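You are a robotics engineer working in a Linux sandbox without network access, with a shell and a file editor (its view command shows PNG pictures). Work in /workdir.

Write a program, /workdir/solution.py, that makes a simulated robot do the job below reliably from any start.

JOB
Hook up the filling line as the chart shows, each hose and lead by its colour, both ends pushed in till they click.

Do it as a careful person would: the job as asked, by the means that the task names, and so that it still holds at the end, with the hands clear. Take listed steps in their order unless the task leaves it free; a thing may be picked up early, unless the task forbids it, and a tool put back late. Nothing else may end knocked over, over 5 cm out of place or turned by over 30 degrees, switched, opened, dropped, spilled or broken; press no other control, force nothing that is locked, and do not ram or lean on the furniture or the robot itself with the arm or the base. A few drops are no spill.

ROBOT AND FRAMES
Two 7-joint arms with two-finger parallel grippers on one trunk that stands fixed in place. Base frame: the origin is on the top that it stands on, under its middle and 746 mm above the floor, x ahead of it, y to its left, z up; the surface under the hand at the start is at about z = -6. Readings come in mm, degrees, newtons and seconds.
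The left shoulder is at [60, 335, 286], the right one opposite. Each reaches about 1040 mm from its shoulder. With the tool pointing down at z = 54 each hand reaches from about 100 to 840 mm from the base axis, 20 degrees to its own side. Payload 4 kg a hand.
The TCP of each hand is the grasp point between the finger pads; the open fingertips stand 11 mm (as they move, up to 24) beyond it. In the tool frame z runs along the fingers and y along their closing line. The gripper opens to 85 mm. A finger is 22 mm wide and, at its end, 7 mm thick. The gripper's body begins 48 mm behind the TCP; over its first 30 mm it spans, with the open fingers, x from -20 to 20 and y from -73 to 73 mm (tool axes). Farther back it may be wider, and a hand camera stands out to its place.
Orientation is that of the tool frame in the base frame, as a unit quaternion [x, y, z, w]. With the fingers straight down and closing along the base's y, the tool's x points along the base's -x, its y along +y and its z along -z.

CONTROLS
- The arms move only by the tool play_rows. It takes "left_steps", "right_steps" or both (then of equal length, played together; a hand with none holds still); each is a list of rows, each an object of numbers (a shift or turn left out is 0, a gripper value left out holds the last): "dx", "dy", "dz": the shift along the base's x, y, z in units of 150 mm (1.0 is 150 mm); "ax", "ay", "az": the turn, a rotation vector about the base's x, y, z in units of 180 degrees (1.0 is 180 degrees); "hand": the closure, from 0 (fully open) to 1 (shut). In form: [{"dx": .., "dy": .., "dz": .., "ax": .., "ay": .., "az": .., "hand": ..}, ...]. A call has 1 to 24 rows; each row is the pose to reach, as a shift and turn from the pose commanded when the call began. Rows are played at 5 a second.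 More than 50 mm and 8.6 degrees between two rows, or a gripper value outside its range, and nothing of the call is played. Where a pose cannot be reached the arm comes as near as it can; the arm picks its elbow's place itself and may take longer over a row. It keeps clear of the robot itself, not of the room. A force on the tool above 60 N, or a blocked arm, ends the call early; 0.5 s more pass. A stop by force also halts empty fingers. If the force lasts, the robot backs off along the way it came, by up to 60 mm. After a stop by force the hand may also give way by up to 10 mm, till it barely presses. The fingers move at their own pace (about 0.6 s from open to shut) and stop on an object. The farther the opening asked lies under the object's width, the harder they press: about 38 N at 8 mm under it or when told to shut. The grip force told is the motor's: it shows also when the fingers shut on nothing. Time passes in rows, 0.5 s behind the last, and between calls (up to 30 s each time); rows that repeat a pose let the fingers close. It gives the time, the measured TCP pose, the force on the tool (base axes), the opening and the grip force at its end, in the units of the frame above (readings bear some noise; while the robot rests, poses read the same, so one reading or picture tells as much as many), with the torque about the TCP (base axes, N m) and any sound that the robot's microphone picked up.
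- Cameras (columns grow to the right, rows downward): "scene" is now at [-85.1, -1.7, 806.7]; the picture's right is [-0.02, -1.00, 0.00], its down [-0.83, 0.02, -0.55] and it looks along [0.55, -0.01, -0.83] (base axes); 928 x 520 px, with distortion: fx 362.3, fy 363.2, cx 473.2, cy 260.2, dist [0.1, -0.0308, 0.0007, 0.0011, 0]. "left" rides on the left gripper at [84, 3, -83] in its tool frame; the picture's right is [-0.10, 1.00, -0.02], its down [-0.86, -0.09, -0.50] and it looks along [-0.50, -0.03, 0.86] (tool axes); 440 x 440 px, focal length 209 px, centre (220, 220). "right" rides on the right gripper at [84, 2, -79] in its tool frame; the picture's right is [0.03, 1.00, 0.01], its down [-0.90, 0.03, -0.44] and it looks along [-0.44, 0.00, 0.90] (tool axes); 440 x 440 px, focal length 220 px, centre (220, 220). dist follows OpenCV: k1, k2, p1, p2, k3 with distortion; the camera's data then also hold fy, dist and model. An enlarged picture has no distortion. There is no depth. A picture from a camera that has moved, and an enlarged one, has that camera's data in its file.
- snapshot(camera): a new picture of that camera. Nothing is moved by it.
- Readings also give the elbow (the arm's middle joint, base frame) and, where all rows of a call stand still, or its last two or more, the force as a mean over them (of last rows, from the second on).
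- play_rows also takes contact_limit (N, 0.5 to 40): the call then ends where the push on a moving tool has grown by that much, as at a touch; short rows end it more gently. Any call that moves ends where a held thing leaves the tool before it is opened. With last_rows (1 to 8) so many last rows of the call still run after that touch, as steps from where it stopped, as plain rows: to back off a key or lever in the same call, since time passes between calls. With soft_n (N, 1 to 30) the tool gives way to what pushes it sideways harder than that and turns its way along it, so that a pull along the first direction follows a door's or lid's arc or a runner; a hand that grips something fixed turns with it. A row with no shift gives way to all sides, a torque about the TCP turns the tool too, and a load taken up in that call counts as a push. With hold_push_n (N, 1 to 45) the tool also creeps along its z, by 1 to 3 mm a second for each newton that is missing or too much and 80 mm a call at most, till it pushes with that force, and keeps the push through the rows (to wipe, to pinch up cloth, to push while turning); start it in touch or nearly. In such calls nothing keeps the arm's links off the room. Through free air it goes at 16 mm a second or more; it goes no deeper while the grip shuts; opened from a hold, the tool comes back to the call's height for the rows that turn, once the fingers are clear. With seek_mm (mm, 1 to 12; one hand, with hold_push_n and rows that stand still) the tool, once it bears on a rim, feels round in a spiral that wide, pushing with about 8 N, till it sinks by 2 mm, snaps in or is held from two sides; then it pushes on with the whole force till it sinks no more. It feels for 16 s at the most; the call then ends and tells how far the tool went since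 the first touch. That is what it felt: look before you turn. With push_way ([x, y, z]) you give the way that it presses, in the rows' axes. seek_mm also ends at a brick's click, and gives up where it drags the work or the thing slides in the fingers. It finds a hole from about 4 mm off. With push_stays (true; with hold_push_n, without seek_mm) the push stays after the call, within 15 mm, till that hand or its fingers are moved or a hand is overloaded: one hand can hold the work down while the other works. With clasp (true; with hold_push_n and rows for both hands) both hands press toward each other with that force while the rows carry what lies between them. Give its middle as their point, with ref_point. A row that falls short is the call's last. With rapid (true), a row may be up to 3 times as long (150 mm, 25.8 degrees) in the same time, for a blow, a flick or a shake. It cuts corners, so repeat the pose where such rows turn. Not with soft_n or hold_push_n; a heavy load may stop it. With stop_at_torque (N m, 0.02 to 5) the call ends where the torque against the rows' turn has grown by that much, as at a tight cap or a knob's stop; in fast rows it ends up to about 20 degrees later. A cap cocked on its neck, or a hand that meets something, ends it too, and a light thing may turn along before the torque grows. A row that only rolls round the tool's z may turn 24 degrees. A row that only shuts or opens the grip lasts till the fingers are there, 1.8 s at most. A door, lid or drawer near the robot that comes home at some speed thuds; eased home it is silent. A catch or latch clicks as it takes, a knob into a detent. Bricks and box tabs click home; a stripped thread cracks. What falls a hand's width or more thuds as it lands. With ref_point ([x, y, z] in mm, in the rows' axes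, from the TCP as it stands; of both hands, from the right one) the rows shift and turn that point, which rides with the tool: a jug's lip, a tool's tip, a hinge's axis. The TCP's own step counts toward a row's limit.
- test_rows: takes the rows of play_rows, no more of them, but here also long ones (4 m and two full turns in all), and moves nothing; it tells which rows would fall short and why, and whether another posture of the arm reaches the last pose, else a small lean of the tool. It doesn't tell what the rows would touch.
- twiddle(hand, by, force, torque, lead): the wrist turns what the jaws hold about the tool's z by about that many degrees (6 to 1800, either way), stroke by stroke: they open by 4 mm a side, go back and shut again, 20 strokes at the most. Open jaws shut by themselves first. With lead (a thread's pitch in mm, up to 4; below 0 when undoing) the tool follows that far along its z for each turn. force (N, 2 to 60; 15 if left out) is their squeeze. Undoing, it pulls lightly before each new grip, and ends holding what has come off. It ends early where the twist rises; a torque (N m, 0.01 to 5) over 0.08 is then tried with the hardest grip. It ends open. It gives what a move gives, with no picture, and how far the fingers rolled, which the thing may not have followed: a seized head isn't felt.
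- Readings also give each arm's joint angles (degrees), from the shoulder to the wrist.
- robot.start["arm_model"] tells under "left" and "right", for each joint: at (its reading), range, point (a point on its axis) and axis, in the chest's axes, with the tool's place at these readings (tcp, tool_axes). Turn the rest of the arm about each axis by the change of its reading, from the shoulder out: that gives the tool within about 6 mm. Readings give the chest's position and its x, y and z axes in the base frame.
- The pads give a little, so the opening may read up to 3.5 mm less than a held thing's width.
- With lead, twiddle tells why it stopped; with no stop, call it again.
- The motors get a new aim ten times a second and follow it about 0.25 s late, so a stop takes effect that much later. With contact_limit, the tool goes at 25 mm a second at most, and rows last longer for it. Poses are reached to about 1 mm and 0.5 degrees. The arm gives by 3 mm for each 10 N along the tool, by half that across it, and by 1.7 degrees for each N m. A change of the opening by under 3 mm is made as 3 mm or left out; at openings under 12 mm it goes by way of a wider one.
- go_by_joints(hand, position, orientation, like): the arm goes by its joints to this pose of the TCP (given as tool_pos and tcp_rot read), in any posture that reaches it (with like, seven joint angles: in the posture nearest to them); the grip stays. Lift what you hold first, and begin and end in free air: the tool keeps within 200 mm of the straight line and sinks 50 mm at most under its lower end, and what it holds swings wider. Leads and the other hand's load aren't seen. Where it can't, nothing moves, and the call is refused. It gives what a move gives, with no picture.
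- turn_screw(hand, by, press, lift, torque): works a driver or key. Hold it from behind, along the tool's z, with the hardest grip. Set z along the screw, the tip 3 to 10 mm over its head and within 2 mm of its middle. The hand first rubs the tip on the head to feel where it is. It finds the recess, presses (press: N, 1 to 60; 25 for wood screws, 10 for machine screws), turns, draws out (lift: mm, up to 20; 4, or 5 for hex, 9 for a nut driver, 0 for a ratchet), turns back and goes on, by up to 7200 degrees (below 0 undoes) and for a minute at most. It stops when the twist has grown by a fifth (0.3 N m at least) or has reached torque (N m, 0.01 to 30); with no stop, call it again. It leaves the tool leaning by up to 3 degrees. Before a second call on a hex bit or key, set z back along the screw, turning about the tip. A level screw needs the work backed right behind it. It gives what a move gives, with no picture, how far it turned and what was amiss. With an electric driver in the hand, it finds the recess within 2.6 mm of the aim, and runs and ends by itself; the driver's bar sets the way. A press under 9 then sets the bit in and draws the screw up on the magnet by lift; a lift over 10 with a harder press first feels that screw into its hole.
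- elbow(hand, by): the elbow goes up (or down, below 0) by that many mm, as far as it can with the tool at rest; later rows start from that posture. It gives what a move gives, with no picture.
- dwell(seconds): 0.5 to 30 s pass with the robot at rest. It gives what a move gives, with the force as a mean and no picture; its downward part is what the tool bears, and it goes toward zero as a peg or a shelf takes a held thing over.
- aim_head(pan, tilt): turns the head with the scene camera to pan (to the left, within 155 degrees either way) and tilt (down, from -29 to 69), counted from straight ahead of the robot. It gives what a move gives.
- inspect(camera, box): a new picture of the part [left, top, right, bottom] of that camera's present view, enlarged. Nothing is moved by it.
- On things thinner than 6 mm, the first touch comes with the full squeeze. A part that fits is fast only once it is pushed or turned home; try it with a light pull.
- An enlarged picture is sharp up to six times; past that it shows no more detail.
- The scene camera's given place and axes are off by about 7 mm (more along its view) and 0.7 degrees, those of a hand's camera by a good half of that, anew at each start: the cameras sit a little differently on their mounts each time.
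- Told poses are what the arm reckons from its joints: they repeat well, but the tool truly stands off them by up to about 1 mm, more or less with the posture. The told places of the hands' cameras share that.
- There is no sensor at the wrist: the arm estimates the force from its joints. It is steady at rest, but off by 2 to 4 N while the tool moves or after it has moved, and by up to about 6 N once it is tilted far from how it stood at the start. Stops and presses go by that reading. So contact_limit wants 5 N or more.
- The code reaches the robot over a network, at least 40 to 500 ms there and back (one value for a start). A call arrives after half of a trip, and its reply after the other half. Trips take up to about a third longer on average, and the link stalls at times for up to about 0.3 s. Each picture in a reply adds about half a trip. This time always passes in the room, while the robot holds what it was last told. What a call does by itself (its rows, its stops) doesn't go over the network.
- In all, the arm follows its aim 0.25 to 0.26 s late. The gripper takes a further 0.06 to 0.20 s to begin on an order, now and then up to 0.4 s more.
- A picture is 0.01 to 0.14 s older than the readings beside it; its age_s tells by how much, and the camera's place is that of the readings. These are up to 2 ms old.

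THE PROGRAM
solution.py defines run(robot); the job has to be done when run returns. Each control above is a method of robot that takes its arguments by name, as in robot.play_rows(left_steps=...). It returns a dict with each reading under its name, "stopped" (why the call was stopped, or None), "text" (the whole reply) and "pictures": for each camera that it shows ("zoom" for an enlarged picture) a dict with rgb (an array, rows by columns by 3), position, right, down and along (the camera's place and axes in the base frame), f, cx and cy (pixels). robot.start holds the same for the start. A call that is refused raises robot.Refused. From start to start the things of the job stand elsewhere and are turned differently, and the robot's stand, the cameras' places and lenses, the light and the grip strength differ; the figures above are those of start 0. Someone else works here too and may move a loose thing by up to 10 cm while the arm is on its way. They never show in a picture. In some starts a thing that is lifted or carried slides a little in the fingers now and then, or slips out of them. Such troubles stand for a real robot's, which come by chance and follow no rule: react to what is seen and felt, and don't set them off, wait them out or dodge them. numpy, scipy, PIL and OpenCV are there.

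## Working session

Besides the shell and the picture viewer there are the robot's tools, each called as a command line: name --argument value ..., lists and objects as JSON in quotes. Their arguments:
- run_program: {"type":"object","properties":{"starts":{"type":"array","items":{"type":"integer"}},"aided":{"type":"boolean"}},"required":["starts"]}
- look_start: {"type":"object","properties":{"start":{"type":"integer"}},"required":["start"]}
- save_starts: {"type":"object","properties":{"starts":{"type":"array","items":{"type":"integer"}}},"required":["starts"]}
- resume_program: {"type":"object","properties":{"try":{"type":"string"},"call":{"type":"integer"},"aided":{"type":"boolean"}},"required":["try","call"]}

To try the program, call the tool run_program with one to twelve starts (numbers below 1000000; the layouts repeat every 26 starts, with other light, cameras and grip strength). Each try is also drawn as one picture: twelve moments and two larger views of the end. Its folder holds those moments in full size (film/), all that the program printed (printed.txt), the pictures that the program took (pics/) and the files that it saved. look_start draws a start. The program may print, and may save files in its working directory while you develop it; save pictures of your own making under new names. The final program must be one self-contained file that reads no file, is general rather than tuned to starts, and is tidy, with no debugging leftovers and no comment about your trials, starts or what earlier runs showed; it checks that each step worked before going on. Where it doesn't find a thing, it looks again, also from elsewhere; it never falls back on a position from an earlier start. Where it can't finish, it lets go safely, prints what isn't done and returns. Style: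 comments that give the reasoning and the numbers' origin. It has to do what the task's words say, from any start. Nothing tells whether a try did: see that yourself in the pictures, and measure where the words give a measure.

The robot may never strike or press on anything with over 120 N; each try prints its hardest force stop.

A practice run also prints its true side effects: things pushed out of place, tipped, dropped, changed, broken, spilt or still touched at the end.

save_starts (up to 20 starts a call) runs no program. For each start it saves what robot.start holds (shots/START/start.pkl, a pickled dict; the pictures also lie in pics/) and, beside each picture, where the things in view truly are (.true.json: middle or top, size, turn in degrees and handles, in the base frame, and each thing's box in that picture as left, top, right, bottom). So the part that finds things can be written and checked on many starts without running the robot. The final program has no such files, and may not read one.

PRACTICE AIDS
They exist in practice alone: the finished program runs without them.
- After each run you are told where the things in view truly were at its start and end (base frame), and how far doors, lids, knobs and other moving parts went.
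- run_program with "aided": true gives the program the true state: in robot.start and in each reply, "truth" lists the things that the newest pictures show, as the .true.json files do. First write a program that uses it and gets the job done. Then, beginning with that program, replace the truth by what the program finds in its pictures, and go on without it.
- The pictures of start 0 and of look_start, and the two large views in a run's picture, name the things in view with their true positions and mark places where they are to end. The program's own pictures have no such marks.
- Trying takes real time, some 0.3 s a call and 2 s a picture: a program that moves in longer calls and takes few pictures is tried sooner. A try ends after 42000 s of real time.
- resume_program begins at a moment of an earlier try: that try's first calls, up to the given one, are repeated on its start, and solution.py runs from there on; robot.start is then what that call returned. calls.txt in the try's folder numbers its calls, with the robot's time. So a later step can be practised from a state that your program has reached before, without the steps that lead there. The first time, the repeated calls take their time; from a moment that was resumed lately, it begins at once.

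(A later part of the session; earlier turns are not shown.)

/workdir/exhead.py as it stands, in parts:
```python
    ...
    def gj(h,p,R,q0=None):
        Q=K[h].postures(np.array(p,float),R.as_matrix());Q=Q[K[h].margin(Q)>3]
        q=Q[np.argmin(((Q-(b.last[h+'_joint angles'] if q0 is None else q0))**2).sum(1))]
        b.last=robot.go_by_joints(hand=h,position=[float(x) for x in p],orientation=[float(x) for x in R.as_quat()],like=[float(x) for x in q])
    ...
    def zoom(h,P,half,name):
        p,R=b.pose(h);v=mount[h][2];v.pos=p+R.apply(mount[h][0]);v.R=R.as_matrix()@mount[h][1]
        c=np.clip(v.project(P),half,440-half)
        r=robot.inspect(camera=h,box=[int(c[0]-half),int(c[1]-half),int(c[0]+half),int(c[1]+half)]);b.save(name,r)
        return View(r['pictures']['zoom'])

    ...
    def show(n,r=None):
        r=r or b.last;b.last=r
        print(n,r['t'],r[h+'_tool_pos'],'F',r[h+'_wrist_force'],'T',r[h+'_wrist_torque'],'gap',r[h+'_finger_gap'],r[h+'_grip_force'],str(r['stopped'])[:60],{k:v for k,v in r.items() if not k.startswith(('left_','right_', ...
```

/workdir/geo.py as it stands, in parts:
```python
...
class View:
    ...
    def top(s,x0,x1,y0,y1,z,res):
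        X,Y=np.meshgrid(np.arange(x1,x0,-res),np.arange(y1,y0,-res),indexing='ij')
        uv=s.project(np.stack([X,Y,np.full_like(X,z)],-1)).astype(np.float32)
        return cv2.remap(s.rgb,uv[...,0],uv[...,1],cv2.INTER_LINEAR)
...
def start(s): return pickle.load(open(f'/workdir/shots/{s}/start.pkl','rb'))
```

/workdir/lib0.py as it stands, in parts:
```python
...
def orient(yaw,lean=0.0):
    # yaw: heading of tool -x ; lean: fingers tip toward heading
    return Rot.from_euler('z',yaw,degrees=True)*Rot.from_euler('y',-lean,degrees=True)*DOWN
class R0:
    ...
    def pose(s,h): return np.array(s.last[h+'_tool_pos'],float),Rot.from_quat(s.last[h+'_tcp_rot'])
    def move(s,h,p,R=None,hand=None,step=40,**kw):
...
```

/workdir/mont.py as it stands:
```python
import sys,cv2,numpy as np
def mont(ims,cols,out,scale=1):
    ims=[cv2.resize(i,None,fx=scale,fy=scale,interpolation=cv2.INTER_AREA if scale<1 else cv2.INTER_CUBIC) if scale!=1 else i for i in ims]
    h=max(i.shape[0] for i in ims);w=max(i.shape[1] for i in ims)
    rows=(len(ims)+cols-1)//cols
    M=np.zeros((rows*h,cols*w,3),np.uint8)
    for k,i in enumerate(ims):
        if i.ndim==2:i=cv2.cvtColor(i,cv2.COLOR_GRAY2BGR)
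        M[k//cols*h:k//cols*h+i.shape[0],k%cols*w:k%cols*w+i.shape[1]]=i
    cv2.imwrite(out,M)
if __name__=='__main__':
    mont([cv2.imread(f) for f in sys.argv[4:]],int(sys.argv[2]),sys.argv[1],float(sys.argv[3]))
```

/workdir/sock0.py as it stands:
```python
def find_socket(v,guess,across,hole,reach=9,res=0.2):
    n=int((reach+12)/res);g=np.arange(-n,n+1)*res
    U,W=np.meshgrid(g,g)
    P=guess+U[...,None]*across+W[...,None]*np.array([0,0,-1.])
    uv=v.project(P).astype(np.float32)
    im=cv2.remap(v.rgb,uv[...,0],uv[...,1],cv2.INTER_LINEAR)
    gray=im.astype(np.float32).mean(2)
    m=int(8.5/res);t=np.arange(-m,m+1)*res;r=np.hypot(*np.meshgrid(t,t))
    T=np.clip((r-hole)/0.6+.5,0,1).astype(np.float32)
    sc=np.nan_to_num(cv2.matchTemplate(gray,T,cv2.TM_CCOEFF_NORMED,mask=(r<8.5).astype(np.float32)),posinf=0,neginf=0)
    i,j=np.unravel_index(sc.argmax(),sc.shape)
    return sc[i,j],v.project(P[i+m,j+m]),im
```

resume_program --try "runs/007_start24" --call 40 --aided true

```text
start 24: the program ran to its end; ended at 100 s after 39 calls; force stops 0; side effects: none; picture: runs/009_start24/film.png
truly, at the start (base frame, mm): red hose middle [416.0, 100.0, -3.0]; red coupler middle [446.0, 216.0, 0.0], turned 164.0 degrees; red coupler middle [390.0, -17.0, 0.0], turned 166.0 degrees; yellow hose middle [308.0, 76.0, -3.0]; yellow coupler middle [308.0, 191.0, 0.0], turned 179.0 degrees; yellow coupler middle [322.0, -38.0, 0.0], turned -169.0 degrees; blue hose middle [225.0, 66.0, -4.0]; blue coupler middle [233.0, 245.0, 0.0], turned -12.0 degrees; blue coupler middle [258.0, -109.0, 0.0], turned -163.0 degrees; green hose middle [208.0, -293.0, -4.0]; green coupler middle [207.0, -113.0, 0.0], turned -177.0 degrees; white lead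 middle [395.0, -379.0, -4.0]; white plug middle [311.0, -219.0, -1.0], turned 51.0 degrees; white plug middle [455.0, -554.0, -1.0], turned -137.0 degrees; black lead middle [388.0, -349.0, -5.0]; black plug middle [463.0, -153.0, -1.0], turned -27.0 degrees
truly, at the end (base frame, mm): red hose middle [387.0, 118.0, 16.0]; red coupler middle [487.0, 167.0, 38.0], turned -9.0 degrees; red coupler middle [329.0, 20.0, 1.0], turned 173.0 degrees; yellow hose middle [308.0, 76.0, -3.0]; yellow coupler middle [308.0, 191.0, 0.0], turned 180.0 degrees; yellow coupler middle [322.0, -38.0, 0.0], turned -168.0 degrees; blue hose middle [225.0, 66.0, -4.0]; blue coupler middle [233.0, 245.0, 0.0], turned -12.0 degrees; blue coupler middle [258.0, -109.0, 0.0], turned -163.0 degrees; green hose middle [208.0, -293.0, -4.0]; green coupler middle [207.0, -113.0, 0.0], turned -177.0 degrees; green coupler middle [179.0, -468.0, 0.0], turned -18.0 degrees; white lead middle [395.0, -379.0, -4.0]; white plug middle [311.0, -219.0, -1.0], turned 51.0 degrees; white plug middle [455.0, -554.0, -1.0], turned -137.0 degrees; black lead middle [388.0, -349.0, -5.0]
0 None {}
     [([483.0, 167.0, 38.0], 89)] [ 0.12  0.71 -0.1 ]
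d12 [482.27 167.2   56.45] 84.8 [474.4, 166.7, 56.7] F [-14.7, -0.5, 2.6] T [-0.09, 0.16, -0.01] gap 16.4 41.7 None {}
     [([483.0, 167.0, 38.0], 89)] [ 0.25  0.94 -0.21]
d14 [484.27 167.2   56.45] 85.7 [474.5, 166.9, 57.0] F [-18.6, -0.3, 4.8] T [-0.08, 0.14, 0.02] gap 16.4 41.9 None {}
     [([483.0, 167.0, 38.0], 89)] [ 0.26  1.05 -0.32]
d15 [485.27 167.2   56.45] 86.6 [474.7, 166.8, 57.2] F [-20.7, 0.9, 5.7] T [-0.02, 0.13, 0.01] gap 16.4 41.8 None {}
     [([483.0, 167.0, 38.0], 89)] [ 0.36  1.17 -0.2 ]
d16 [486.27 167.2   56.45] 87.5 [474.8, 166.9, 57.2] F [-23.4, 0.0, 7.9] T [-0.04, 0.13, 0.01] gap 16.4 41.7 None {}
     [([483.0, 167.0, 38.0], 89)] [ 0.26  1.17 -0.32]
d17 [487.27 167.2   56.45] 88.4 [474.9, 166.9, 57.2] F [-25.1, 0.1, 8.3] T [-0.04, 0.15, 0.01] gap 16.4 41.9 None {}
     [([483.0, 167.0, 38.0], 89)] [ 0.25  1.28 -0.21]
d18 [488.27 167.2   56.45] 89.3 [478.8, 166.8, 56.7] F [-18.8, 1.5, 6.4] T [-0.15, 0.09, -0.02] gap 16.4 41.3 None {}
     [([487.0, 167.0, 38.0], 89)] [ 0.25  1.05 -0.21]
d19 [489.27 167.2   56.45] 90.3 [478.9, 166.9, 56.8] F [-20.8, 0.6, 6.9] T [-0.18, 0.13, -0.07] gap 16.4 42.0 None {}
     [([487.0, 167.0, 38.0], 89)] [ 0.14  1.05 -0.33]
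d20 [490.27 167.2   56.45] 91.2 [479.0, 166.8, 56.8] F [-22.7, 1.5, 8.0] T [-0.16, 0.17, -0.05] gap 16.4 42.1 None {}
     [([487.0, 167.0, 38.0], 89)] [ 0.24  1.17 -0.09]

chest axes: [[1.0, 0.0, 0.0001], [0.0, 1.0, 0.0], [-0.0001, 0.0, 1.0]]
head pan, tilt: [-0.9, 64.0]
back16 92.4 [478.9, 166.8, 56.6] F [-14.9, 0.9, 4.7] T [-0.18, 0.12, -0.09] gap 16.4 41.7 None {}
back15 93.3 [478.9, 166.8, 56.5] F [-13.0, 0.9, 4.0] T [-0.19, 0.1, -0.09] gap 16.4 41.4 None {}
back14 94.1 [478.9, 166.8, 56.5] F [-11.2, 0.8, 3.3] T [-0.18, 0.08, -0.06] gap 16.4 41.6 None {}
back13 94.9 [478.9, 166.8, 56.4] F [-9.3, 0.6, 2.6] T [-0.17, 0.06, -0.08] gap 16.4 42.2 None {}
back12 95.7 [478.8, 166.7, 56.4] F [-7.7, 0.6, 2.0] T [-0.17, 0.06, -0.07] gap 16.4 42.0 None {}
back11 96.5 [478.8, 166.7, 56.3] F [-6.0, 0.5, 1.4] T [-0.17, 0.07, -0.1] gap 16.4 41.3 None {}
back10 97.2 [478.8, 166.7, 56.3] F [-4.4, 0.5, 0.7] T [-0.18, 0.02, -0.1] gap 16.4 42.1 None {}
back9 98.0 [478.8, 166.7, 56.2] F [-2.9, 0.5, 0.1] T [-0.2, 0.04, -0.1] gap 16.4 41.3 None {}
open 99.0 [479.7, 166.6, 56.3] F [0.4, -0.5, -0.5] T [0.02, 0.06, -0.01] gap 25.5 0.1 None {}
up 100.2 [468.0, 167.5, 136.8] F [0.6, 0.0, -2.5] T [-0.01, 0.03, -0.17] gap 25.5 0.1 None {}
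```

```bash
cd /workdir; head -16 runs/009_start24/printed.txt | cut -c1-170
```

```text
d-4 [466.27 167.2   56.45] 78.8 [466.1, 166.8, 56.1] F [-0.4, -0.6, -1.7] T [-0.15, -0.1, 0.04] gap 16.4 41.7 None {}
d0 [470.27 167.2   56.45] 79.8 [470.0, 166.9, 55.9] F [-0.2, 0.4, -1.7] T [-0.19, 0.02, -0.02] gap 16.4 41.9 None {}
d2 [472.27 167.2   56.45] 80.6 [472.2, 167.1, 56.1] F [0.2, -0.4, -2.1] T [-0.05, -0.03, 0.01] gap 16.4 41.6 None {}
d4 [474.27 167.2   56.45] 81.4 [473.0, 166.9, 56.2] F [-2.7, 0.0, -1.6] T [-0.07, -0.05, 0.04] gap 16.4 41.3 None {}
d6 [476.27 167.2   56.45] 82.2 [473.2, 166.9, 56.1] F [-5.9, 0.5, -0.1] T [-0.11, -0.01, 0.05] gap 16.4 41.7 None {}
d8 [478.27 167.2   56.45] 82.9 [473.4, 166.8, 56.3] F [-10.0, 1.0, 1.6] T [-0.13, 0.02, 0.06] gap 16.4 41.8 None {}
     [([482.0, 167.0, 37.0], 89)] [0.23 0.48 0.02]
d10 [480.27 167.2   56.45] 83.8 [474.0, 166.7, 56.5] F [-13.3, 0.0, 3.0] T [-0.07, 0.03, 0.03] gap 16.4 42.0 None {}
     [([483.0, 167.0, 38.0], 89)] [ 0.12  0.71 -0.1 ]
d12 [482.27 167.2   56.45] 84.8 [474.4, 166.7, 56.7] F [-14.7, -0.5, 2.6] T [-0.09, 0.16, -0.01] gap 16.4 41.7 None {}
     [([483.0, 167.0, 38.0], 89)] [ 0.25  0.94 -0.21]
d14 [484.27 167.2   56.45] 85.7 [474.5, 166.9, 57.0] F [-18.6, -0.3, 4.8] T [-0.08, 0.14, 0.02] gap 16.4 41.9 None {}
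     [([483.0, 167.0, 38.0], 89)] [ 0.26  1.05 -0.32]
d15 [485.27 167.2   56.45] 86.6 [474.7, 166.8, 57.2] F [-20.7, 0.9, 5.7] T [-0.02, 0.13, 0.01] gap 16.4 41.8 None {}
     [([483.0, 167.0, 38.0], 89)] [ 0.36  1.17 -0.2 ]
d16 [486.27 167.2   56.45] 87.5 [474.8, 166.9, 57.2] F [-23.4, 0.0, 7.9] T [-0.04, 0.13, 0.01] gap 16.4 41.7 None {}
```

```bash
cd /workdir; cat > ex5.py <<'E'
    S=np.array([502.65,167.2,37.3]);R=orient(0,10);tip=np.array([-28.56,0,24.48])
    p=S+[-15,0,0]-R.apply(tip);gj(h,p,R);b.cmd[h]=(p,R)
    def tr():print('    ',[(t['centre'],t['tilt']) for t in robot.snapshot(camera=h)['truth'] if t['name']=='red coupler' and t['centre'][2]>20],(b.pose(h)[1]*R.inv()).as_rotvec(degrees=True))
    off=np.zeros(3)
    for k,d in enumerate([-4,6,10,14,17,20,23,26,29,32,35,38,41]):
        b.move(h,S+off+[d,0,0]-R.apply(tip),R,step=3,cmd=1);show(f'd{d} {off}')
        off[1:]+=0.2*(np.array(b.last[h+'_wrist_force'])-[0,0,-1.7])[1:]
        if d>=17:tr()
        if 'click' in b.last['text'] or abs(b.last[h+'_wrist_force'][0])>50:break
    print(b.last['text'][-100:])
    zoom(h,S-[10,0,0],60,'in')
    for k in range(5):
        off+=np.array([.3,.2,.2])*(np.array(b.last[h+'_wrist_force'])-[0,0,-1.7])
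        b.move(h,S+off+[d,0,0]-R.apply(tip),R,step=3,cmd=1);show(f'back{d}')
    p,_=b.pose(h)
    b.move(h,b.pose(h)[0],hand=0.7);show('open')
    b.move(h,p+[-10,0,80]);show('up');robot.snapshot(camera=h)
E
cat lib0.py geo.py kin.py sock0.py exhead.py ex5.py > solution.py
```

```text
(no output)
```

resume_program --try "runs/007_start24" --call 40 --aided true

```text
start 24: the program ran to its end; ended at 100 s after 33 calls; force stops 0; side effects: none; picture: runs/010_start24/film.png
truly, at the start (base frame, mm): red hose middle [416.0, 100.0, -3.0]; red coupler middle [446.0, 216.0, 0.0], turned 164.0 degrees; red coupler middle [390.0, -17.0, 0.0], turned 166.0 degrees; yellow hose middle [308.0, 76.0, -3.0]; yellow coupler middle [308.0, 191.0, 0.0], turned 179.0 degrees; yellow coupler middle [322.0, -38.0, 0.0], turned -169.0 degrees; blue hose middle [225.0, 66.0, -4.0]; blue coupler middle [233.0, 245.0, 0.0], turned -12.0 degrees; blue coupler middle [258.0, -109.0, 0.0], turned -163.0 degrees; green hose middle [208.0, -293.0, -4.0]; green coupler middle [207.0, -113.0, 0.0], turned -177.0 degrees; white lead middle [395.0, -379.0, -4.0]; white plug middle [311.0, -219.0, -1.0], turned 51.0 degrees; white plug middle [455.0, -554.0, -1.0], turned -137.0 degrees; black lead middle [388.0, -349.0, -5.0]; black plug middle [463.0, -153.0, -1.0], turned -27.0 degrees
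truly, at the end (base frame, mm): red hose middle [391.0, 116.0, 16.0]; red coupler middle [492.0, 167.0, 38.0], turned 16.0 degrees; red coupler middle [330.0, 20.0, 1.0], turned 175.0 degrees; yellow hose middle [308.0, 76.0, -3.0]; yellow coupler middle [308.0, 191.0, 0.0], turned -1.0 degrees; yellow coupler middle [322.0, -38.0, 0.0], turned -168.0 degrees; blue hose middle [225.0, 66.0, -4.0]; blue coupler middle [233.0, 245.0, 0.0], turned -12.0 degrees; blue coupler middle [258.0, -109.0, 0.0], turned -163.0 degrees; green hose middle [208.0, -293.0, -4.0]; green coupler middle [207.0, -113.0, 0.0], turned -177.0 degrees; green coupler middle [179.0, -468.0, 0.0], turned -18.0 degrees; white lead middle [395.0, -379.0, -4.0]; white plug middle [311.0, -219.0, -1.0], turned 51.0 degrees; white plug middle [455.0, -554.0, -1.0], turned -137.0 degrees; black lead middle [388.0, -349.0, -5.0]
.22] 81.2 [474.0, 167.0, 56.8] F [-11.8, 0.0, 1.4] T [-0.15, 0.17, 0.03] gap 16.4 41.1 None {}
d14 [ 0.   -0.12  0.84] 82.2 [474.5, 166.9, 57.1] F [-17.8, 0.6, 3.9] T [-0.23, 0.15, 0.02] gap 16.4 41.8 None {}
d17 [0.   0.   1.96] 83.1 [478.4, 166.7, 57.2] F [-17.1, 0.4, 4.0] T [-0.2, 0.07, 0.01] gap 16.4 41.7 None {}
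     [([487.0, 167.0, 38.0], 89)] [ 0.24  1.05 -0.09]
d20 [0.   0.08 3.1 ] 84.2 [478.6, 166.8, 57.3] F [-21.9, -1.0, 3.6] T [-0.11, 0.13, -0.01] gap 16.4 42.4 None {}
     [([487.0, 167.0, 39.0], 89)] [ 0.25  1.4  -0.21]
d23 [ 0.   -0.12  4.16] 85.3 [479.1, 166.9, 57.6] F [-24.7, -0.5, 2.3] T [-0.12, 0.23, -0.04] gap 16.4 42.3 None {}
     [([487.0, 167.0, 39.0], 88)] [ 0.26  1.85 -0.32]
d26 [ 0.   -0.22  4.96] 86.4 [481.6, 166.5, 57.7] F [-25.3, 0.4, 0.8] T [0.02, 0.24, -0.03] gap 16.4 41.9 None {}
     [([490.0, 167.0, 39.0], 88)] [ 0.36  1.98 -0.2 ]
d29 [ 0.   -0.14  5.46] 87.7 [483.5, 166.8, 57.3] F [-27.5, -1.0, 1.2] T [0.01, 0.14, 0.01] gap 16.4 41.6 None {}
     [([492.0, 167.0, 39.0], 88)] [ 0.25  1.85 -0.21]
d32 [ 0.   -0.34  6.04] 88.8 [483.8, 166.7, 57.3] F [-32.0, -0.2, 1.3] T [0.02, 0.31, 0.03] gap 16.4 41.7 None {}
     [([492.0, 167.0, 39.0], 88)] [ 0.48  2.43 -0.19]
d35 [ 0.   -0.38  6.64] 89.9 [484.5, 166.8, 57.1] F [-35.2, 0.8, 1.7] T [-0.13, 0.6, -0.05] gap 16.4 41.9 None {}
     [([492.0, 167.0, 38.0], 89)] [ 0.6   2.89 -0.29]
d38 [ 0.   -0.22  7.32] 91.0 [485.5, 166.8, 57.1] F [-36.8, -0.7, 0.7] T [-0.12, 0.72, -0.02] gap 16.4 41.7 None {}
     [([492.0, 167.0, 38.0], 90)] [ 0.49  3.12 -0.3 ]
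d41 [ 0.   -0.36  7.8 ] 92.1 [487.9, 166.6, 56.8] F [-38.0, -0.7, -0.2] T [-0.12, 0.79, 0.13] gap 16.4 41.9 None {}
     [([492.0, 167.0, 38.0], 90)] [ 0.48  3.46 -0.19]
 285.9]
chest axes: [[1.0, 0.0, 0.0], [0.0, 1.0, 0.0], [0.0, 0.0, 1.0]]
head pan, tilt: [-0.9, 64.0]
back41 93.8 [487.7, 166.6, 56.5] F [-17.3, -0.8, -7.3] T [-0.23, 0.8, 0.12] gap 16.4 41.8 None {}
back41 94.8 [487.5, 166.6, 56.4] F [-9.0, -0.5, -10.8] T [-0.24, 0.69, 0.09] gap 16.4 41.7 None {}
back41 95.8 [487.3, 166.7, 56.1] F [-4.7, -0.6, -8.6] T [-0.24, 0.57, 0.06] gap 16.4 42.0 None {}
back41 96.5 [487.2, 166.7, 56.0] F [-3.4, -0.6, -7.1] T [-0.24, 0.51, 0.08] gap 16.4 41.7 None {}
back41 97.3 [487.1, 166.7, 55.9] F [-2.8, -0.4, -5.8] T [-0.2, 0.49, 0.04] gap 16.4 42.1 None {}
open 98.7 [487.1, 166.7, 55.9] F [-0.1, 0.6, -0.2] T [-0.2, 0.09, -0.01] gap 25.5 0.0 None {}
up 99.9 [479.7, 166.3, 140.1] F [1.4, 0.3, -1.4] T [-0.13, 0.11, -0.09] gap 25.5 0.0 None {}
```

```bash
cd /workdir; head -12 runs/010_start24/printed.txt | cut -c1-170
```

```text
d-4 [0. 0. 0.] 78.8 [466.1, 166.8, 56.1] F [-0.4, -0.6, -1.7] T [-0.15, -0.1, 0.04] gap 16.4 41.7 None {}
d6 [ 0.   -0.12  0.  ] 80.2 [473.2, 167.1, 56.0] F [-5.6, 0.0, -0.6] T [-0.17, 0.01, 0.03] gap 16.4 42.2 None {}
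d10 [ 0.   -0.12  0.22] 81.2 [474.0, 167.0, 56.8] F [-11.8, 0.0, 1.4] T [-0.15, 0.17, 0.03] gap 16.4 41.1 None {}
d14 [ 0.   -0.12  0.84] 82.2 [474.5, 166.9, 57.1] F [-17.8, 0.6, 3.9] T [-0.23, 0.15, 0.02] gap 16.4 41.8 None {}
d17 [0.   0.   1.96] 83.1 [478.4, 166.7, 57.2] F [-17.1, 0.4, 4.0] T [-0.2, 0.07, 0.01] gap 16.4 41.7 None {}
     [([487.0, 167.0, 38.0], 89)] [ 0.24  1.05 -0.09]
d20 [0.   0.08 3.1 ] 84.2 [478.6, 166.8, 57.3] F [-21.9, -1.0, 3.6] T [-0.11, 0.13, -0.01] gap 16.4 42.4 None {}
     [([487.0, 167.0, 39.0], 89)] [ 0.25  1.4  -0.21]
d23 [ 0.   -0.12  4.16] 85.3 [479.1, 166.9, 57.6] F [-24.7, -0.5, 2.3] T [-0.12, 0.23, -0.04] gap 16.4 42.3 None {}
     [([487.0, 167.0, 39.0], 88)] [ 0.26  1.85 -0.32]
d26 [ 0.   -0.22  4.96] 86.4 [481.6, 166.5, 57.7] F [-25.3, 0.4, 0.8] T [0.02, 0.24, -0.03] gap 16.4 41.9 None {}
     [([490.0, 167.0, 39.0], 88)] [ 0.36  1.98 -0.2 ]
```

```bash
cd /workdir; cat > ex5.py <<'E'
    S=np.array([504,166.9,38]);R=orient(0,10);tip=np.array([-28.56,0,24.48])
    p=S+[-15,0,0]-R.apply(tip);gj(h,p,R);b.cmd[h]=(p,R)
    keys=set(b.last)
    def tr():print('    ',[(t['centre'],t['tilt']) for t in robot.snapshot(camera=h)['truth'] if t['name']=='red coupler' and t['centre'][2]>20],(b.pose(h)[1]*R.inv()).as_rotvec(degrees=True),{k:b.last[k] for k in set(b.last)-keys},len(b.last['text'].split('\n')))
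    for d,z in [(-4,0),(22,3),(32,6),(36,7),(42,8),(48,8),(22,1),(14,0),(10,-1),(6,-2),(2,-3),(-2,-4),(-6,-5),(-10,-5)]:
        b.move(h,S+[d,0,z]-R.apply(tip),R,step=3,cmd=1);show(f'd{d}');tr()
        if d==36:zoom(h,S-[10,0,0],60,'in')
    zoom(h,S-[10,0,0],60,'out')
E
cat lib0.py geo.py kin.py sock0.py exhead.py ex5.py > solution.py
```

```text
(no output)
```

resume_program --try "runs/007_start24" --call 40 --aided true

```text
start 24: the program ran to its end; ended at 98 s after 32 calls; force stops 0; side effects: red hose a is still touched; picture: runs/011_start24/film.png
truly, at the start (base frame, mm): red hose middle [416.0, 100.0, -3.0]; red coupler middle [446.0, 216.0, 0.0], turned 164.0 degrees; red coupler middle [390.0, -17.0, 0.0], turned 166.0 degrees; yellow hose middle [308.0, 76.0, -3.0]; yellow coupler middle [308.0, 191.0, 0.0], turned 179.0 degrees; yellow coupler middle [322.0, -38.0, 0.0], turned -169.0 degrees; blue hose middle [225.0, 66.0, -4.0]; blue coupler middle [233.0, 245.0, 0.0], turned -12.0 degrees; blue coupler middle [258.0, -109.0, 0.0], turned -163.0 degrees; green hose middle [208.0, -293.0, -4.0]; green coupler middle [207.0, -113.0, 0.0], turned -177.0 degrees; white lead middle [395.0, -379.0, -4.0]; white plug middle [311.0, -219.0, -1.0], turned 51.0 degrees; white plug middle [455.0, -554.0, -1.0], turned -137.0 degrees; black lead middle [388.0, -349.0, -5.0]; black plug middle [463.0, -153.0, -1.0], turned -27.0 degrees
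truly, at the end (base frame, mm): red hose middle [367.0, 121.0, 11.0]; red coupler middle [465.0, 167.0, 34.0], turned 17.0 degrees; red coupler middle [326.0, 20.0, 0.0], turned 175.0 degrees; yellow hose middle [308.0, 76.0, -3.0]; yellow coupler middle [308.0, 191.0, 0.0], turned 0.0 degrees; yellow coupler middle [321.0, -39.0, 0.0], turned -167.0 degrees; blue hose middle [225.0, 66.0, -4.0]; blue coupler middle [233.0, 245.0, 0.0], turned -12.0 degrees; blue coupler middle [258.0, -109.0, 0.0], turned -163.0 degrees; green hose middle [208.0, -293.0, -4.0]; green coupler middle [207.0, -113.0, 0.0], turned -177.0 degrees; green coupler middle [179.0, -468.0, 0.0], turned -18.0 degrees; white lead middle [395.0, -379.0, -4.0]; white plug middle [311.0, -219.0, -1.0], turned 51.0 degrees; white plug middle [455.0, -554.0, -1.0], turned -137.0 degrees; black lead middle [388.0, -349.0, -5.0]
 turn about the tool's z of": [80.0, -360.0], 'heard': 'snap'} 22
d36 84.0 [485.3, 166.7, 57.1] F [-38.0, 1.0, -0.1] T [-0.13, 0.46, 0.13] gap 16.4 41.6 None {}
     [([492.0, 167.0, 38.0], 89)] [ 0.6   3.12 -0.29] {"left joints allow a turn about the tool's z of": [70.0, -360.0]} 21
d42 85.4 [489.4, 166.7, 56.6] F [-38.8, 0.5, -3.1] T [-0.35, 0.67, 0.27] gap 16.4 41.6 None {}
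     [([492.0, 167.0, 38.0], 90)] [ 0.59  3.46 -0.18] {"left joints allow a turn about the tool's z of": [70.0, -360.0]} 21
d48 86.5 [490.4, 166.6, 56.4] F [-48.1, 0.3, 0.5] T [-0.28, 0.62, 0.38] gap 16.4 41.8 None {}
     [([492.0, 167.0, 38.0], 90)] [ 0.69  3.93 -0.05] {"left joints allow a turn about the tool's z of": [70.0, -360.0]} 21
d22 89.1 [489.1, 166.8, 55.5] F [-8.0, -0.3, -0.1] T [-0.03, 0.32, -0.03] gap 16.4 42.3 None {}
     [([492.0, 167.0, 37.0], 92)] [0.23 1.17 0.02] {"left joints allow a turn about the tool's z of": [80.0, -360.0]} 21
d14 90.4 [488.8, 166.9, 55.3] F [6.6, -1.1, -5.8] T [-0.11, 0.27, -0.1] gap 16.4 42.5 None {}
     [([492.0, 167.0, 37.0], 93)] [-0.13  0.36  0.22] {"left joints allow a turn about the tool's z of": [80.0, -360.0]} 21
d10 91.5 [488.6, 166.9, 55.2] F [12.6, -1.4, -6.3] T [-0.12, 0.16, -0.1] gap 16.4 41.7 None {}
     [([492.0, 167.0, 37.0], 93)] [-0.13 -0.1   0.22] {"left joints allow a turn about the tool's z of": [80.0, -360.0]} 21
d6 92.7 [488.6, 166.6, 55.2] F [19.3, -1.3, -7.9] T [-0.07, -0.02, -0.08] gap 16.4 42.1 None {}
     [([492.0, 167.0, 37.0], 93)] [-0.25 -0.67  0.21] {"left joints allow a turn about the tool's z of": [80.0, -360.0]} 21
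d2 93.8 [488.3, 166.6, 55.2] F [25.2, -1.0, -9.1] T [-0.09, -0.2, -0.09] gap 16.4 41.6 None {}
     [([492.0, 167.0, 37.0], 93)] [-0.38 -1.25  0.43] {"left joints allow a turn about the tool's z of": [80.0, -360.0]} 21
d-2 94.9 [487.6, 166.6, 55.5] F [30.9, -1.7, -9.6] T [-0.04, -0.36, -0.11] gap 16.4 41.8 None {}
     [([491.0, 167.0, 37.0], 93)] [-0.38 -1.82  0.43] {"left joints allow a turn about the tool's z of": [80.0, -360.0]} 21
d-6 96.2 [465.2, 167.4, 51.6] F [-0.1, 1.2, -0.8] T [-0.04, -0.08, -0.06] gap 16.4 42.2 None {'heard': 'pop'}
     [([468.0, 167.0, 34.0], 91)] [0.11 0.13 0.01] {"left joints allow a turn about the tool's z of": [80.0, -360.0], 'heard': 'pop'} 22
d-10 97.3 [461.8, 167.4, 51.8] F [0.4, 1.0, -0.7] T [-0.09, -0.03, -0.02] gap 16.4 41.9 None {}
     [([465.0, 167.0, 34.0], 91)] [0.11 0.02 0.01] {"left joints allow a turn about the tool's z of": [80.0, -360.0]} 21
```

```bash
cd /workdir; head -8 runs/011_start24/printed.txt | cut -c1-170;  python3 mont.py v/a.jpg 3 1 $(ls runs/011_start24/pics/*zoom.png | tail -2) $(ls runs/010_start24/pics/*.png | tail -1)
```

```text
d-4 78.8 [468.1, 166.9, 56.9] F [-0.5, 0.2, -0.8] T [-0.2, -0.2, 0.1] gap 16.4 41.7 None {}
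     [([477.0, 167.0, 38.0], 90)] [-0.01  0.13  0.11] {"left joints allow a turn about the tool's z of": [80.0, -360.0]} 21
d22 81.3 [480.0, 166.6, 57.5] F [-22.8, 0.4, 2.0] T [-0.19, 0.23, -0.02] gap 16.4 42.4 None {}
     [([488.0, 167.0, 39.0], 88)] [ 0.35  1.74 -0.08] {"left joints allow a turn about the tool's z of": [80.0, -360.0]} 21
d32 82.8 [483.6, 166.8, 57.5] F [-32.0, 2.2, 1.4] T [-0.21, 0.52, 0.05] gap 16.4 41.7 None {'heard': 'snap'}
     [([492.0, 167.0, 39.0], 88)] [ 0.59  2.43 -0.18] {"left joints allow a turn about the tool's z of": [80.0, -360.0], 'heard': 'snap'} 22
d36 84.0 [485.3, 166.7, 57.1] F [-38.0, 1.0, -0.1] T [-0.13, 0.46, 0.13] gap 16.4 41.6 None {}
     [([492.0, 167.0, 38.0], 89)] [ 0.6   3.12 -0.29] {"left joints allow a turn about the tool's z of": [70.0, -360.0]} 21
```

View /workdir/v/a.jpg

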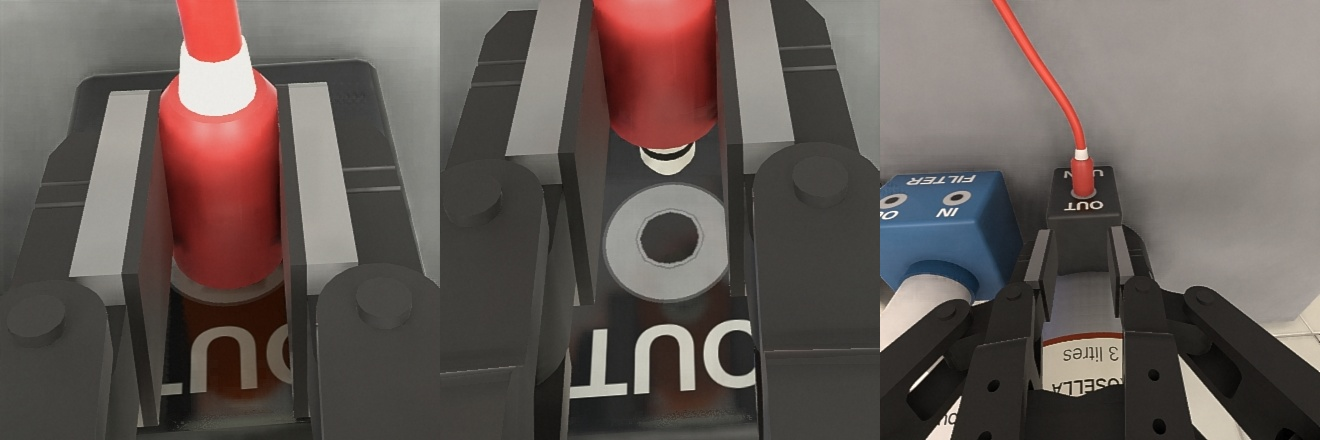

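```bash
cd /workdir; grep -n "88.8\|88.9" runs/010_start24/calls.txt; cat > ex5.py <<'E'
    S=np.array([502.65,167.2,37.3]);R=orient(0,10);tip=np.array([-28.56,0,24.48])
    b.cmd[h]=(S+[32,-.34,6.04]-R.apply(tip),R)
    def go(d,z): b.move(h,S+[d,-.2,z]-R.apply(tip),R,step=3,cmd=1);show(f'd{d}')
    for d,z in [(10,0),(4,-1),(0,-2),(-4,-3),(-8,-4)]: go(d,z)
    print('part')
    for d,z in [(-8,.7),(0,.7),(22,4),(10,1),(8,.7),(6,.7),(4,.7),(0,.7),(-4,.7)]: go(d,z)
    print('slow')
    for d in range(14,36,2): go(d,.7+(d-10)*.23)
E
cat lib0.py geo.py kin.py sock0.py exhead.py ex5.py > solution.py
```

```text
57:57 88.8 s play_rows
58:58 88.9 s snapshot
```

resume_program --try "runs/010_start24" --call 57

```text
start 24: the program ran to its end; ended at 116 s after 26 calls; force stops 0; side effects: red hose a is still touched; picture: runs/012_start24/film.png
truly, at the start (base frame, mm): red hose middle [416.0, 100.0, -3.0]; red coupler middle [446.0, 216.0, 0.0], turned 164.0 degrees; red coupler middle [390.0, -17.0, 0.0], turned 166.0 degrees; yellow hose middle [308.0, 76.0, -3.0]; yellow coupler middle [308.0, 191.0, 0.0], turned 179.0 degrees; yellow coupler middle [322.0, -38.0, 0.0], turned -169.0 degrees; blue hose middle [225.0, 66.0, -4.0]; blue coupler middle [233.0, 245.0, 0.0], turned -12.0 degrees; blue coupler middle [258.0, -109.0, 0.0], turned -163.0 degrees; green hose middle [208.0, -293.0, -4.0]; green coupler middle [207.0, -113.0, 0.0], turned -177.0 degrees; white lead middle [395.0, -379.0, -4.0]; white plug middle [311.0, -219.0, -1.0], turned 51.0 degrees; white plug middle [455.0, -554.0, -1.0], turned -137.0 degrees; black lead middle [388.0, -349.0, -5.0]; black plug middle [463.0, -153.0, -1.0], turned -27.0 degrees
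truly, at the end (base frame, mm): red hose middle [391.0, 116.0, 18.0]; red coupler middle [492.0, 167.0, 39.0], turned 176.0 degrees; red coupler middle [328.0, 21.0, 1.0], turned 173.0 degrees; yellow hose middle [308.0, 76.0, -3.0]; yellow coupler middle [308.0, 191.0, 0.0], turned 0.0 degrees; yellow coupler middle [321.0, -39.0, 0.0], turned -168.0 degrees; blue hose middle [225.0, 66.0, -4.0]; blue coupler middle [233.0, 245.0, 0.0], turned -12.0 degrees; blue coupler middle [258.0, -109.0, 0.0], turned -163.0 degrees; green hose middle [208.0, -293.0, -4.0]; green coupler middle [207.0, -113.0, 0.0], turned -177.0 degrees; green coupler middle [179.0, -468.0, 0.0], turned -18.0 degrees; white lead middle [395.0, -379.0, -4.0]; white plug middle [311.0, -219.0, -1.0], turned 51.0 degrees; white plug middle [455.0, -554.0, -1.0], turned -137.0 degrees; black lead middle [388.0, -349.0, -5.0]
d10 91.1 [483.1, 166.6, 56.4] F [4.6, -0.9, -2.4] T [-0.08, 0.03, -0.04] gap 16.4 41.9 None {}
d4 92.3 [482.8, 166.6, 56.1] F [14.8, -0.9, -4.6] T [-0.11, -0.12, -0.1] gap 16.4 41.7 None {}
d0 93.3 [482.6, 166.6, 55.9] F [19.2, -0.6, -4.5] T [-0.17, -0.3, -0.03] gap 16.4 42.3 None {}
d-4 94.3 [480.5, 166.7, 55.9] F [25.0, -1.5, -6.2] T [0.01, -0.14, -0.1] gap 16.4 41.9 None {}
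d-8 95.3 [462.1, 167.0, 52.6] F [0.2, 0.6, -2.0] T [-0.02, -0.15, -0.04] gap 16.4 41.3 None {'heard': 'pop'}
part
d-8 96.3 [462.2, 166.8, 57.3] F [-0.4, 0.5, -1.3] T [-0.04, -0.08, -0.1] gap 16.4 41.6 None {}
d0 97.5 [470.5, 166.5, 56.7] F [-0.2, -0.1, -1.9] T [-0.25, -0.03, 0.02] gap 16.4 42.4 None {}
d22 99.7 [479.5, 166.7, 57.2] F [-21.1, 0.7, -0.1] T [-0.14, 0.2, -0.03] gap 16.4 41.3 None {}
d10 101.2 [480.4, 166.7, 56.3] F [-0.1, -0.4, -3.8] T [-0.08, 0.0, -0.03] gap 16.4 41.7 None {}
d8 102.0 [480.3, 166.7, 56.2] F [3.4, -0.4, -5.1] T [-0.09, -0.01, -0.04] gap 16.4 42.0 None {}
d6 102.8 [480.2, 166.7, 56.1] F [6.9, -0.5, -6.5] T [-0.08, -0.01, -0.05] gap 16.4 41.4 None {}
d4 103.6 [480.2, 166.7, 56.0] F [10.8, -0.8, -7.9] T [-0.11, -0.03, -0.09] gap 16.4 42.0 None {}
d0 104.6 [480.0, 166.7, 55.8] F [18.7, -1.2, -10.8] T [-0.08, -0.12, -0.09] gap 16.4 41.8 None {}
d-4 105.6 [478.8, 166.9, 56.1] F [22.5, -1.2, -10.1] T [0.01, -0.21, -0.05] gap 16.4 42.0 None {}
slow
d14 107.6 [477.1, 166.7, 57.0] F [-11.6, 0.7, 1.0] T [-0.22, 0.1, -0.09] gap 16.4 41.6 None {}
d16 108.4 [477.6, 166.7, 57.2] F [-14.4, 0.4, 1.4] T [-0.15, 0.19, -0.03] gap 16.4 41.6 None {}
d18 109.2 [478.3, 166.9, 56.9] F [-16.8, 0.8, 1.6] T [-0.11, 0.2, -0.02] gap 16.4 42.1 None {}
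d20 110.0 [479.1, 166.9, 57.2] F [-18.3, 1.6, 2.2] T [-0.24, 0.31, 0.01] gap 16.4 41.6 None {}
d22 110.8 [479.2, 166.9, 57.3] F [-20.6, 1.5, 1.8] T [-0.17, 0.45, 0.06] gap 16.4 41.8 None {}
d24 111.5 [479.3, 166.9, 57.4] F [-24.0, 1.9, 2.9] T [-0.16, 0.47, 0.07] gap 16.4 41.9 None {}
d26 112.3 [480.7, 166.7, 57.6] F [-24.6, 1.8, 1.6] T [-0.16, 0.36, 0.05] gap 16.4 41.6 None {}
d28 113.1 [483.5, 166.7, 57.5] F [-25.5, 0.5, 2.1] T [-0.04, 0.33, 0.06] gap 16.4 41.7 None {'heard': 'snap'}
d30 113.9 [483.5, 166.7, 57.5] F [-27.6, 0.0, 0.1] T [-0.05, 0.29, 0.09] gap 16.4 41.8 None {}
d32 114.7 [483.7, 166.6, 57.5] F [-31.2, 0.0, 1.4] T [-0.06, 0.37, 0.11] gap 16.4 42.0 None {}
d34 115.5 [484.0, 166.7, 57.5] F [-34.0, -1.1, 0.1] T [-0.08, 0.49, 0.13] gap 16.4 41.7 None {}
```

```bash
mkdir -p /workdir/src; cd /workdir
cat > t2.py <<'E'
from geo import *
import json,collections
D=collections.defaultdict(list)
for s in range(26):
    d=start(s)
    for c in ['scene','left','right']:
        v=View(d['pictures'][c]);t=v.top(120,450,-120,250,0,3).reshape(-1,3);t=t[t.sum(1)>60]
        if len(t)<500: continue
        tab=np.median(t,0)
        if c=='scene':D['table'].append(tab)
        for th in json.load(open(f'shots/{s}/pics/000_{c}.true.json'))['things']:
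            if 'size' not in th: continue
            x,y,z=th['centre'];p=v.top(x-25,x+25,y-25,y+25,z,1).astype(np.float32)
            if (p.sum(2)==0).any():continue
            tab=np.median(p.reshape(-1,3),0)
            q=cv2.GaussianBlur(p/tab,(0,0),2);hsv=cv2.cvtColor(q.astype(np.float32),cv2.COLOR_RGB2HSV)
            n=th['name'].split()[0]
            if n=='white':sc=q.min(2)
            elif n=='black':sc=-q.max(2)
            else: sc=hsv[...,1]*(abs((hsv[...,0]-dict(red=0,yellow=48,green=130,blue=215)[n]+180)%360-180)<25)
            D[n].append(hsv.reshape(-1,3)[sc.argmax()])
np.set_printoptions(precision=2,suppress=True,linewidth=150)
for n,a in D.items():
    a=np.array(a)
    if n=='red':a[:,0]=(a[:,0]+180)%360-180
    print(n,len(a),np.percentile(a,[2,10,50,90,98],axis=0).T.round(2).tolist())
E
python3 t2.py | sed 's/\(\.[0-9][0-9]\)[0-9]*/\1/g'
```

```text
table 26 [[90.0, 105.0, 124.5, 141.5, 146.0], [96.5, 104.5, 121.5, 143.0, 154.0], [89.0, 99.0, 121.5, 138.5, 141.0]]
red 133 [[-4.04, -1.58, 5.53, 12.37, 20.45], [0.08, 0.56, 0.64, 0.7, 0.74], [0.86, 1.13, 1.36, 1.52, 1.76]]
yellow 116 [[42.59, 43.19, 46.35, 49.41, 50.55], [0.39, 0.61, 0.68, 0.76, 0.8], [0.88, 1.27, 1.53, 1.81, 2.01]]
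blue 89 [[211.22, 213.87, 216.72, 220.23, 222.31], [0.49, 0.52, 0.58, 0.62, 0.64], [0.85, 1.01, 1.21, 1.41, 1.49]]
green 67 [[123.32, 125.15, 132.44, 138.27, 140.6], [0.07, 0.39, 0.47, 0.53, 0.56], [0.73, 0.85, 1.05, 1.22, 1.33]]
white 115 [[7.63, 20.72, 34.87, 188.72, 331.0], [0.01, 0.02, 0.05, 0.07, 0.08], [1.38, 1.53, 1.77, 1.97, 2.07]]
black 15 [[12.57, 16.63, 45.52, 99.28, 145.77], [0.01, 0.01, 0.04, 0.05, 0.06], [0.33, 0.35, 0.4, 0.45, 0.49]]
```

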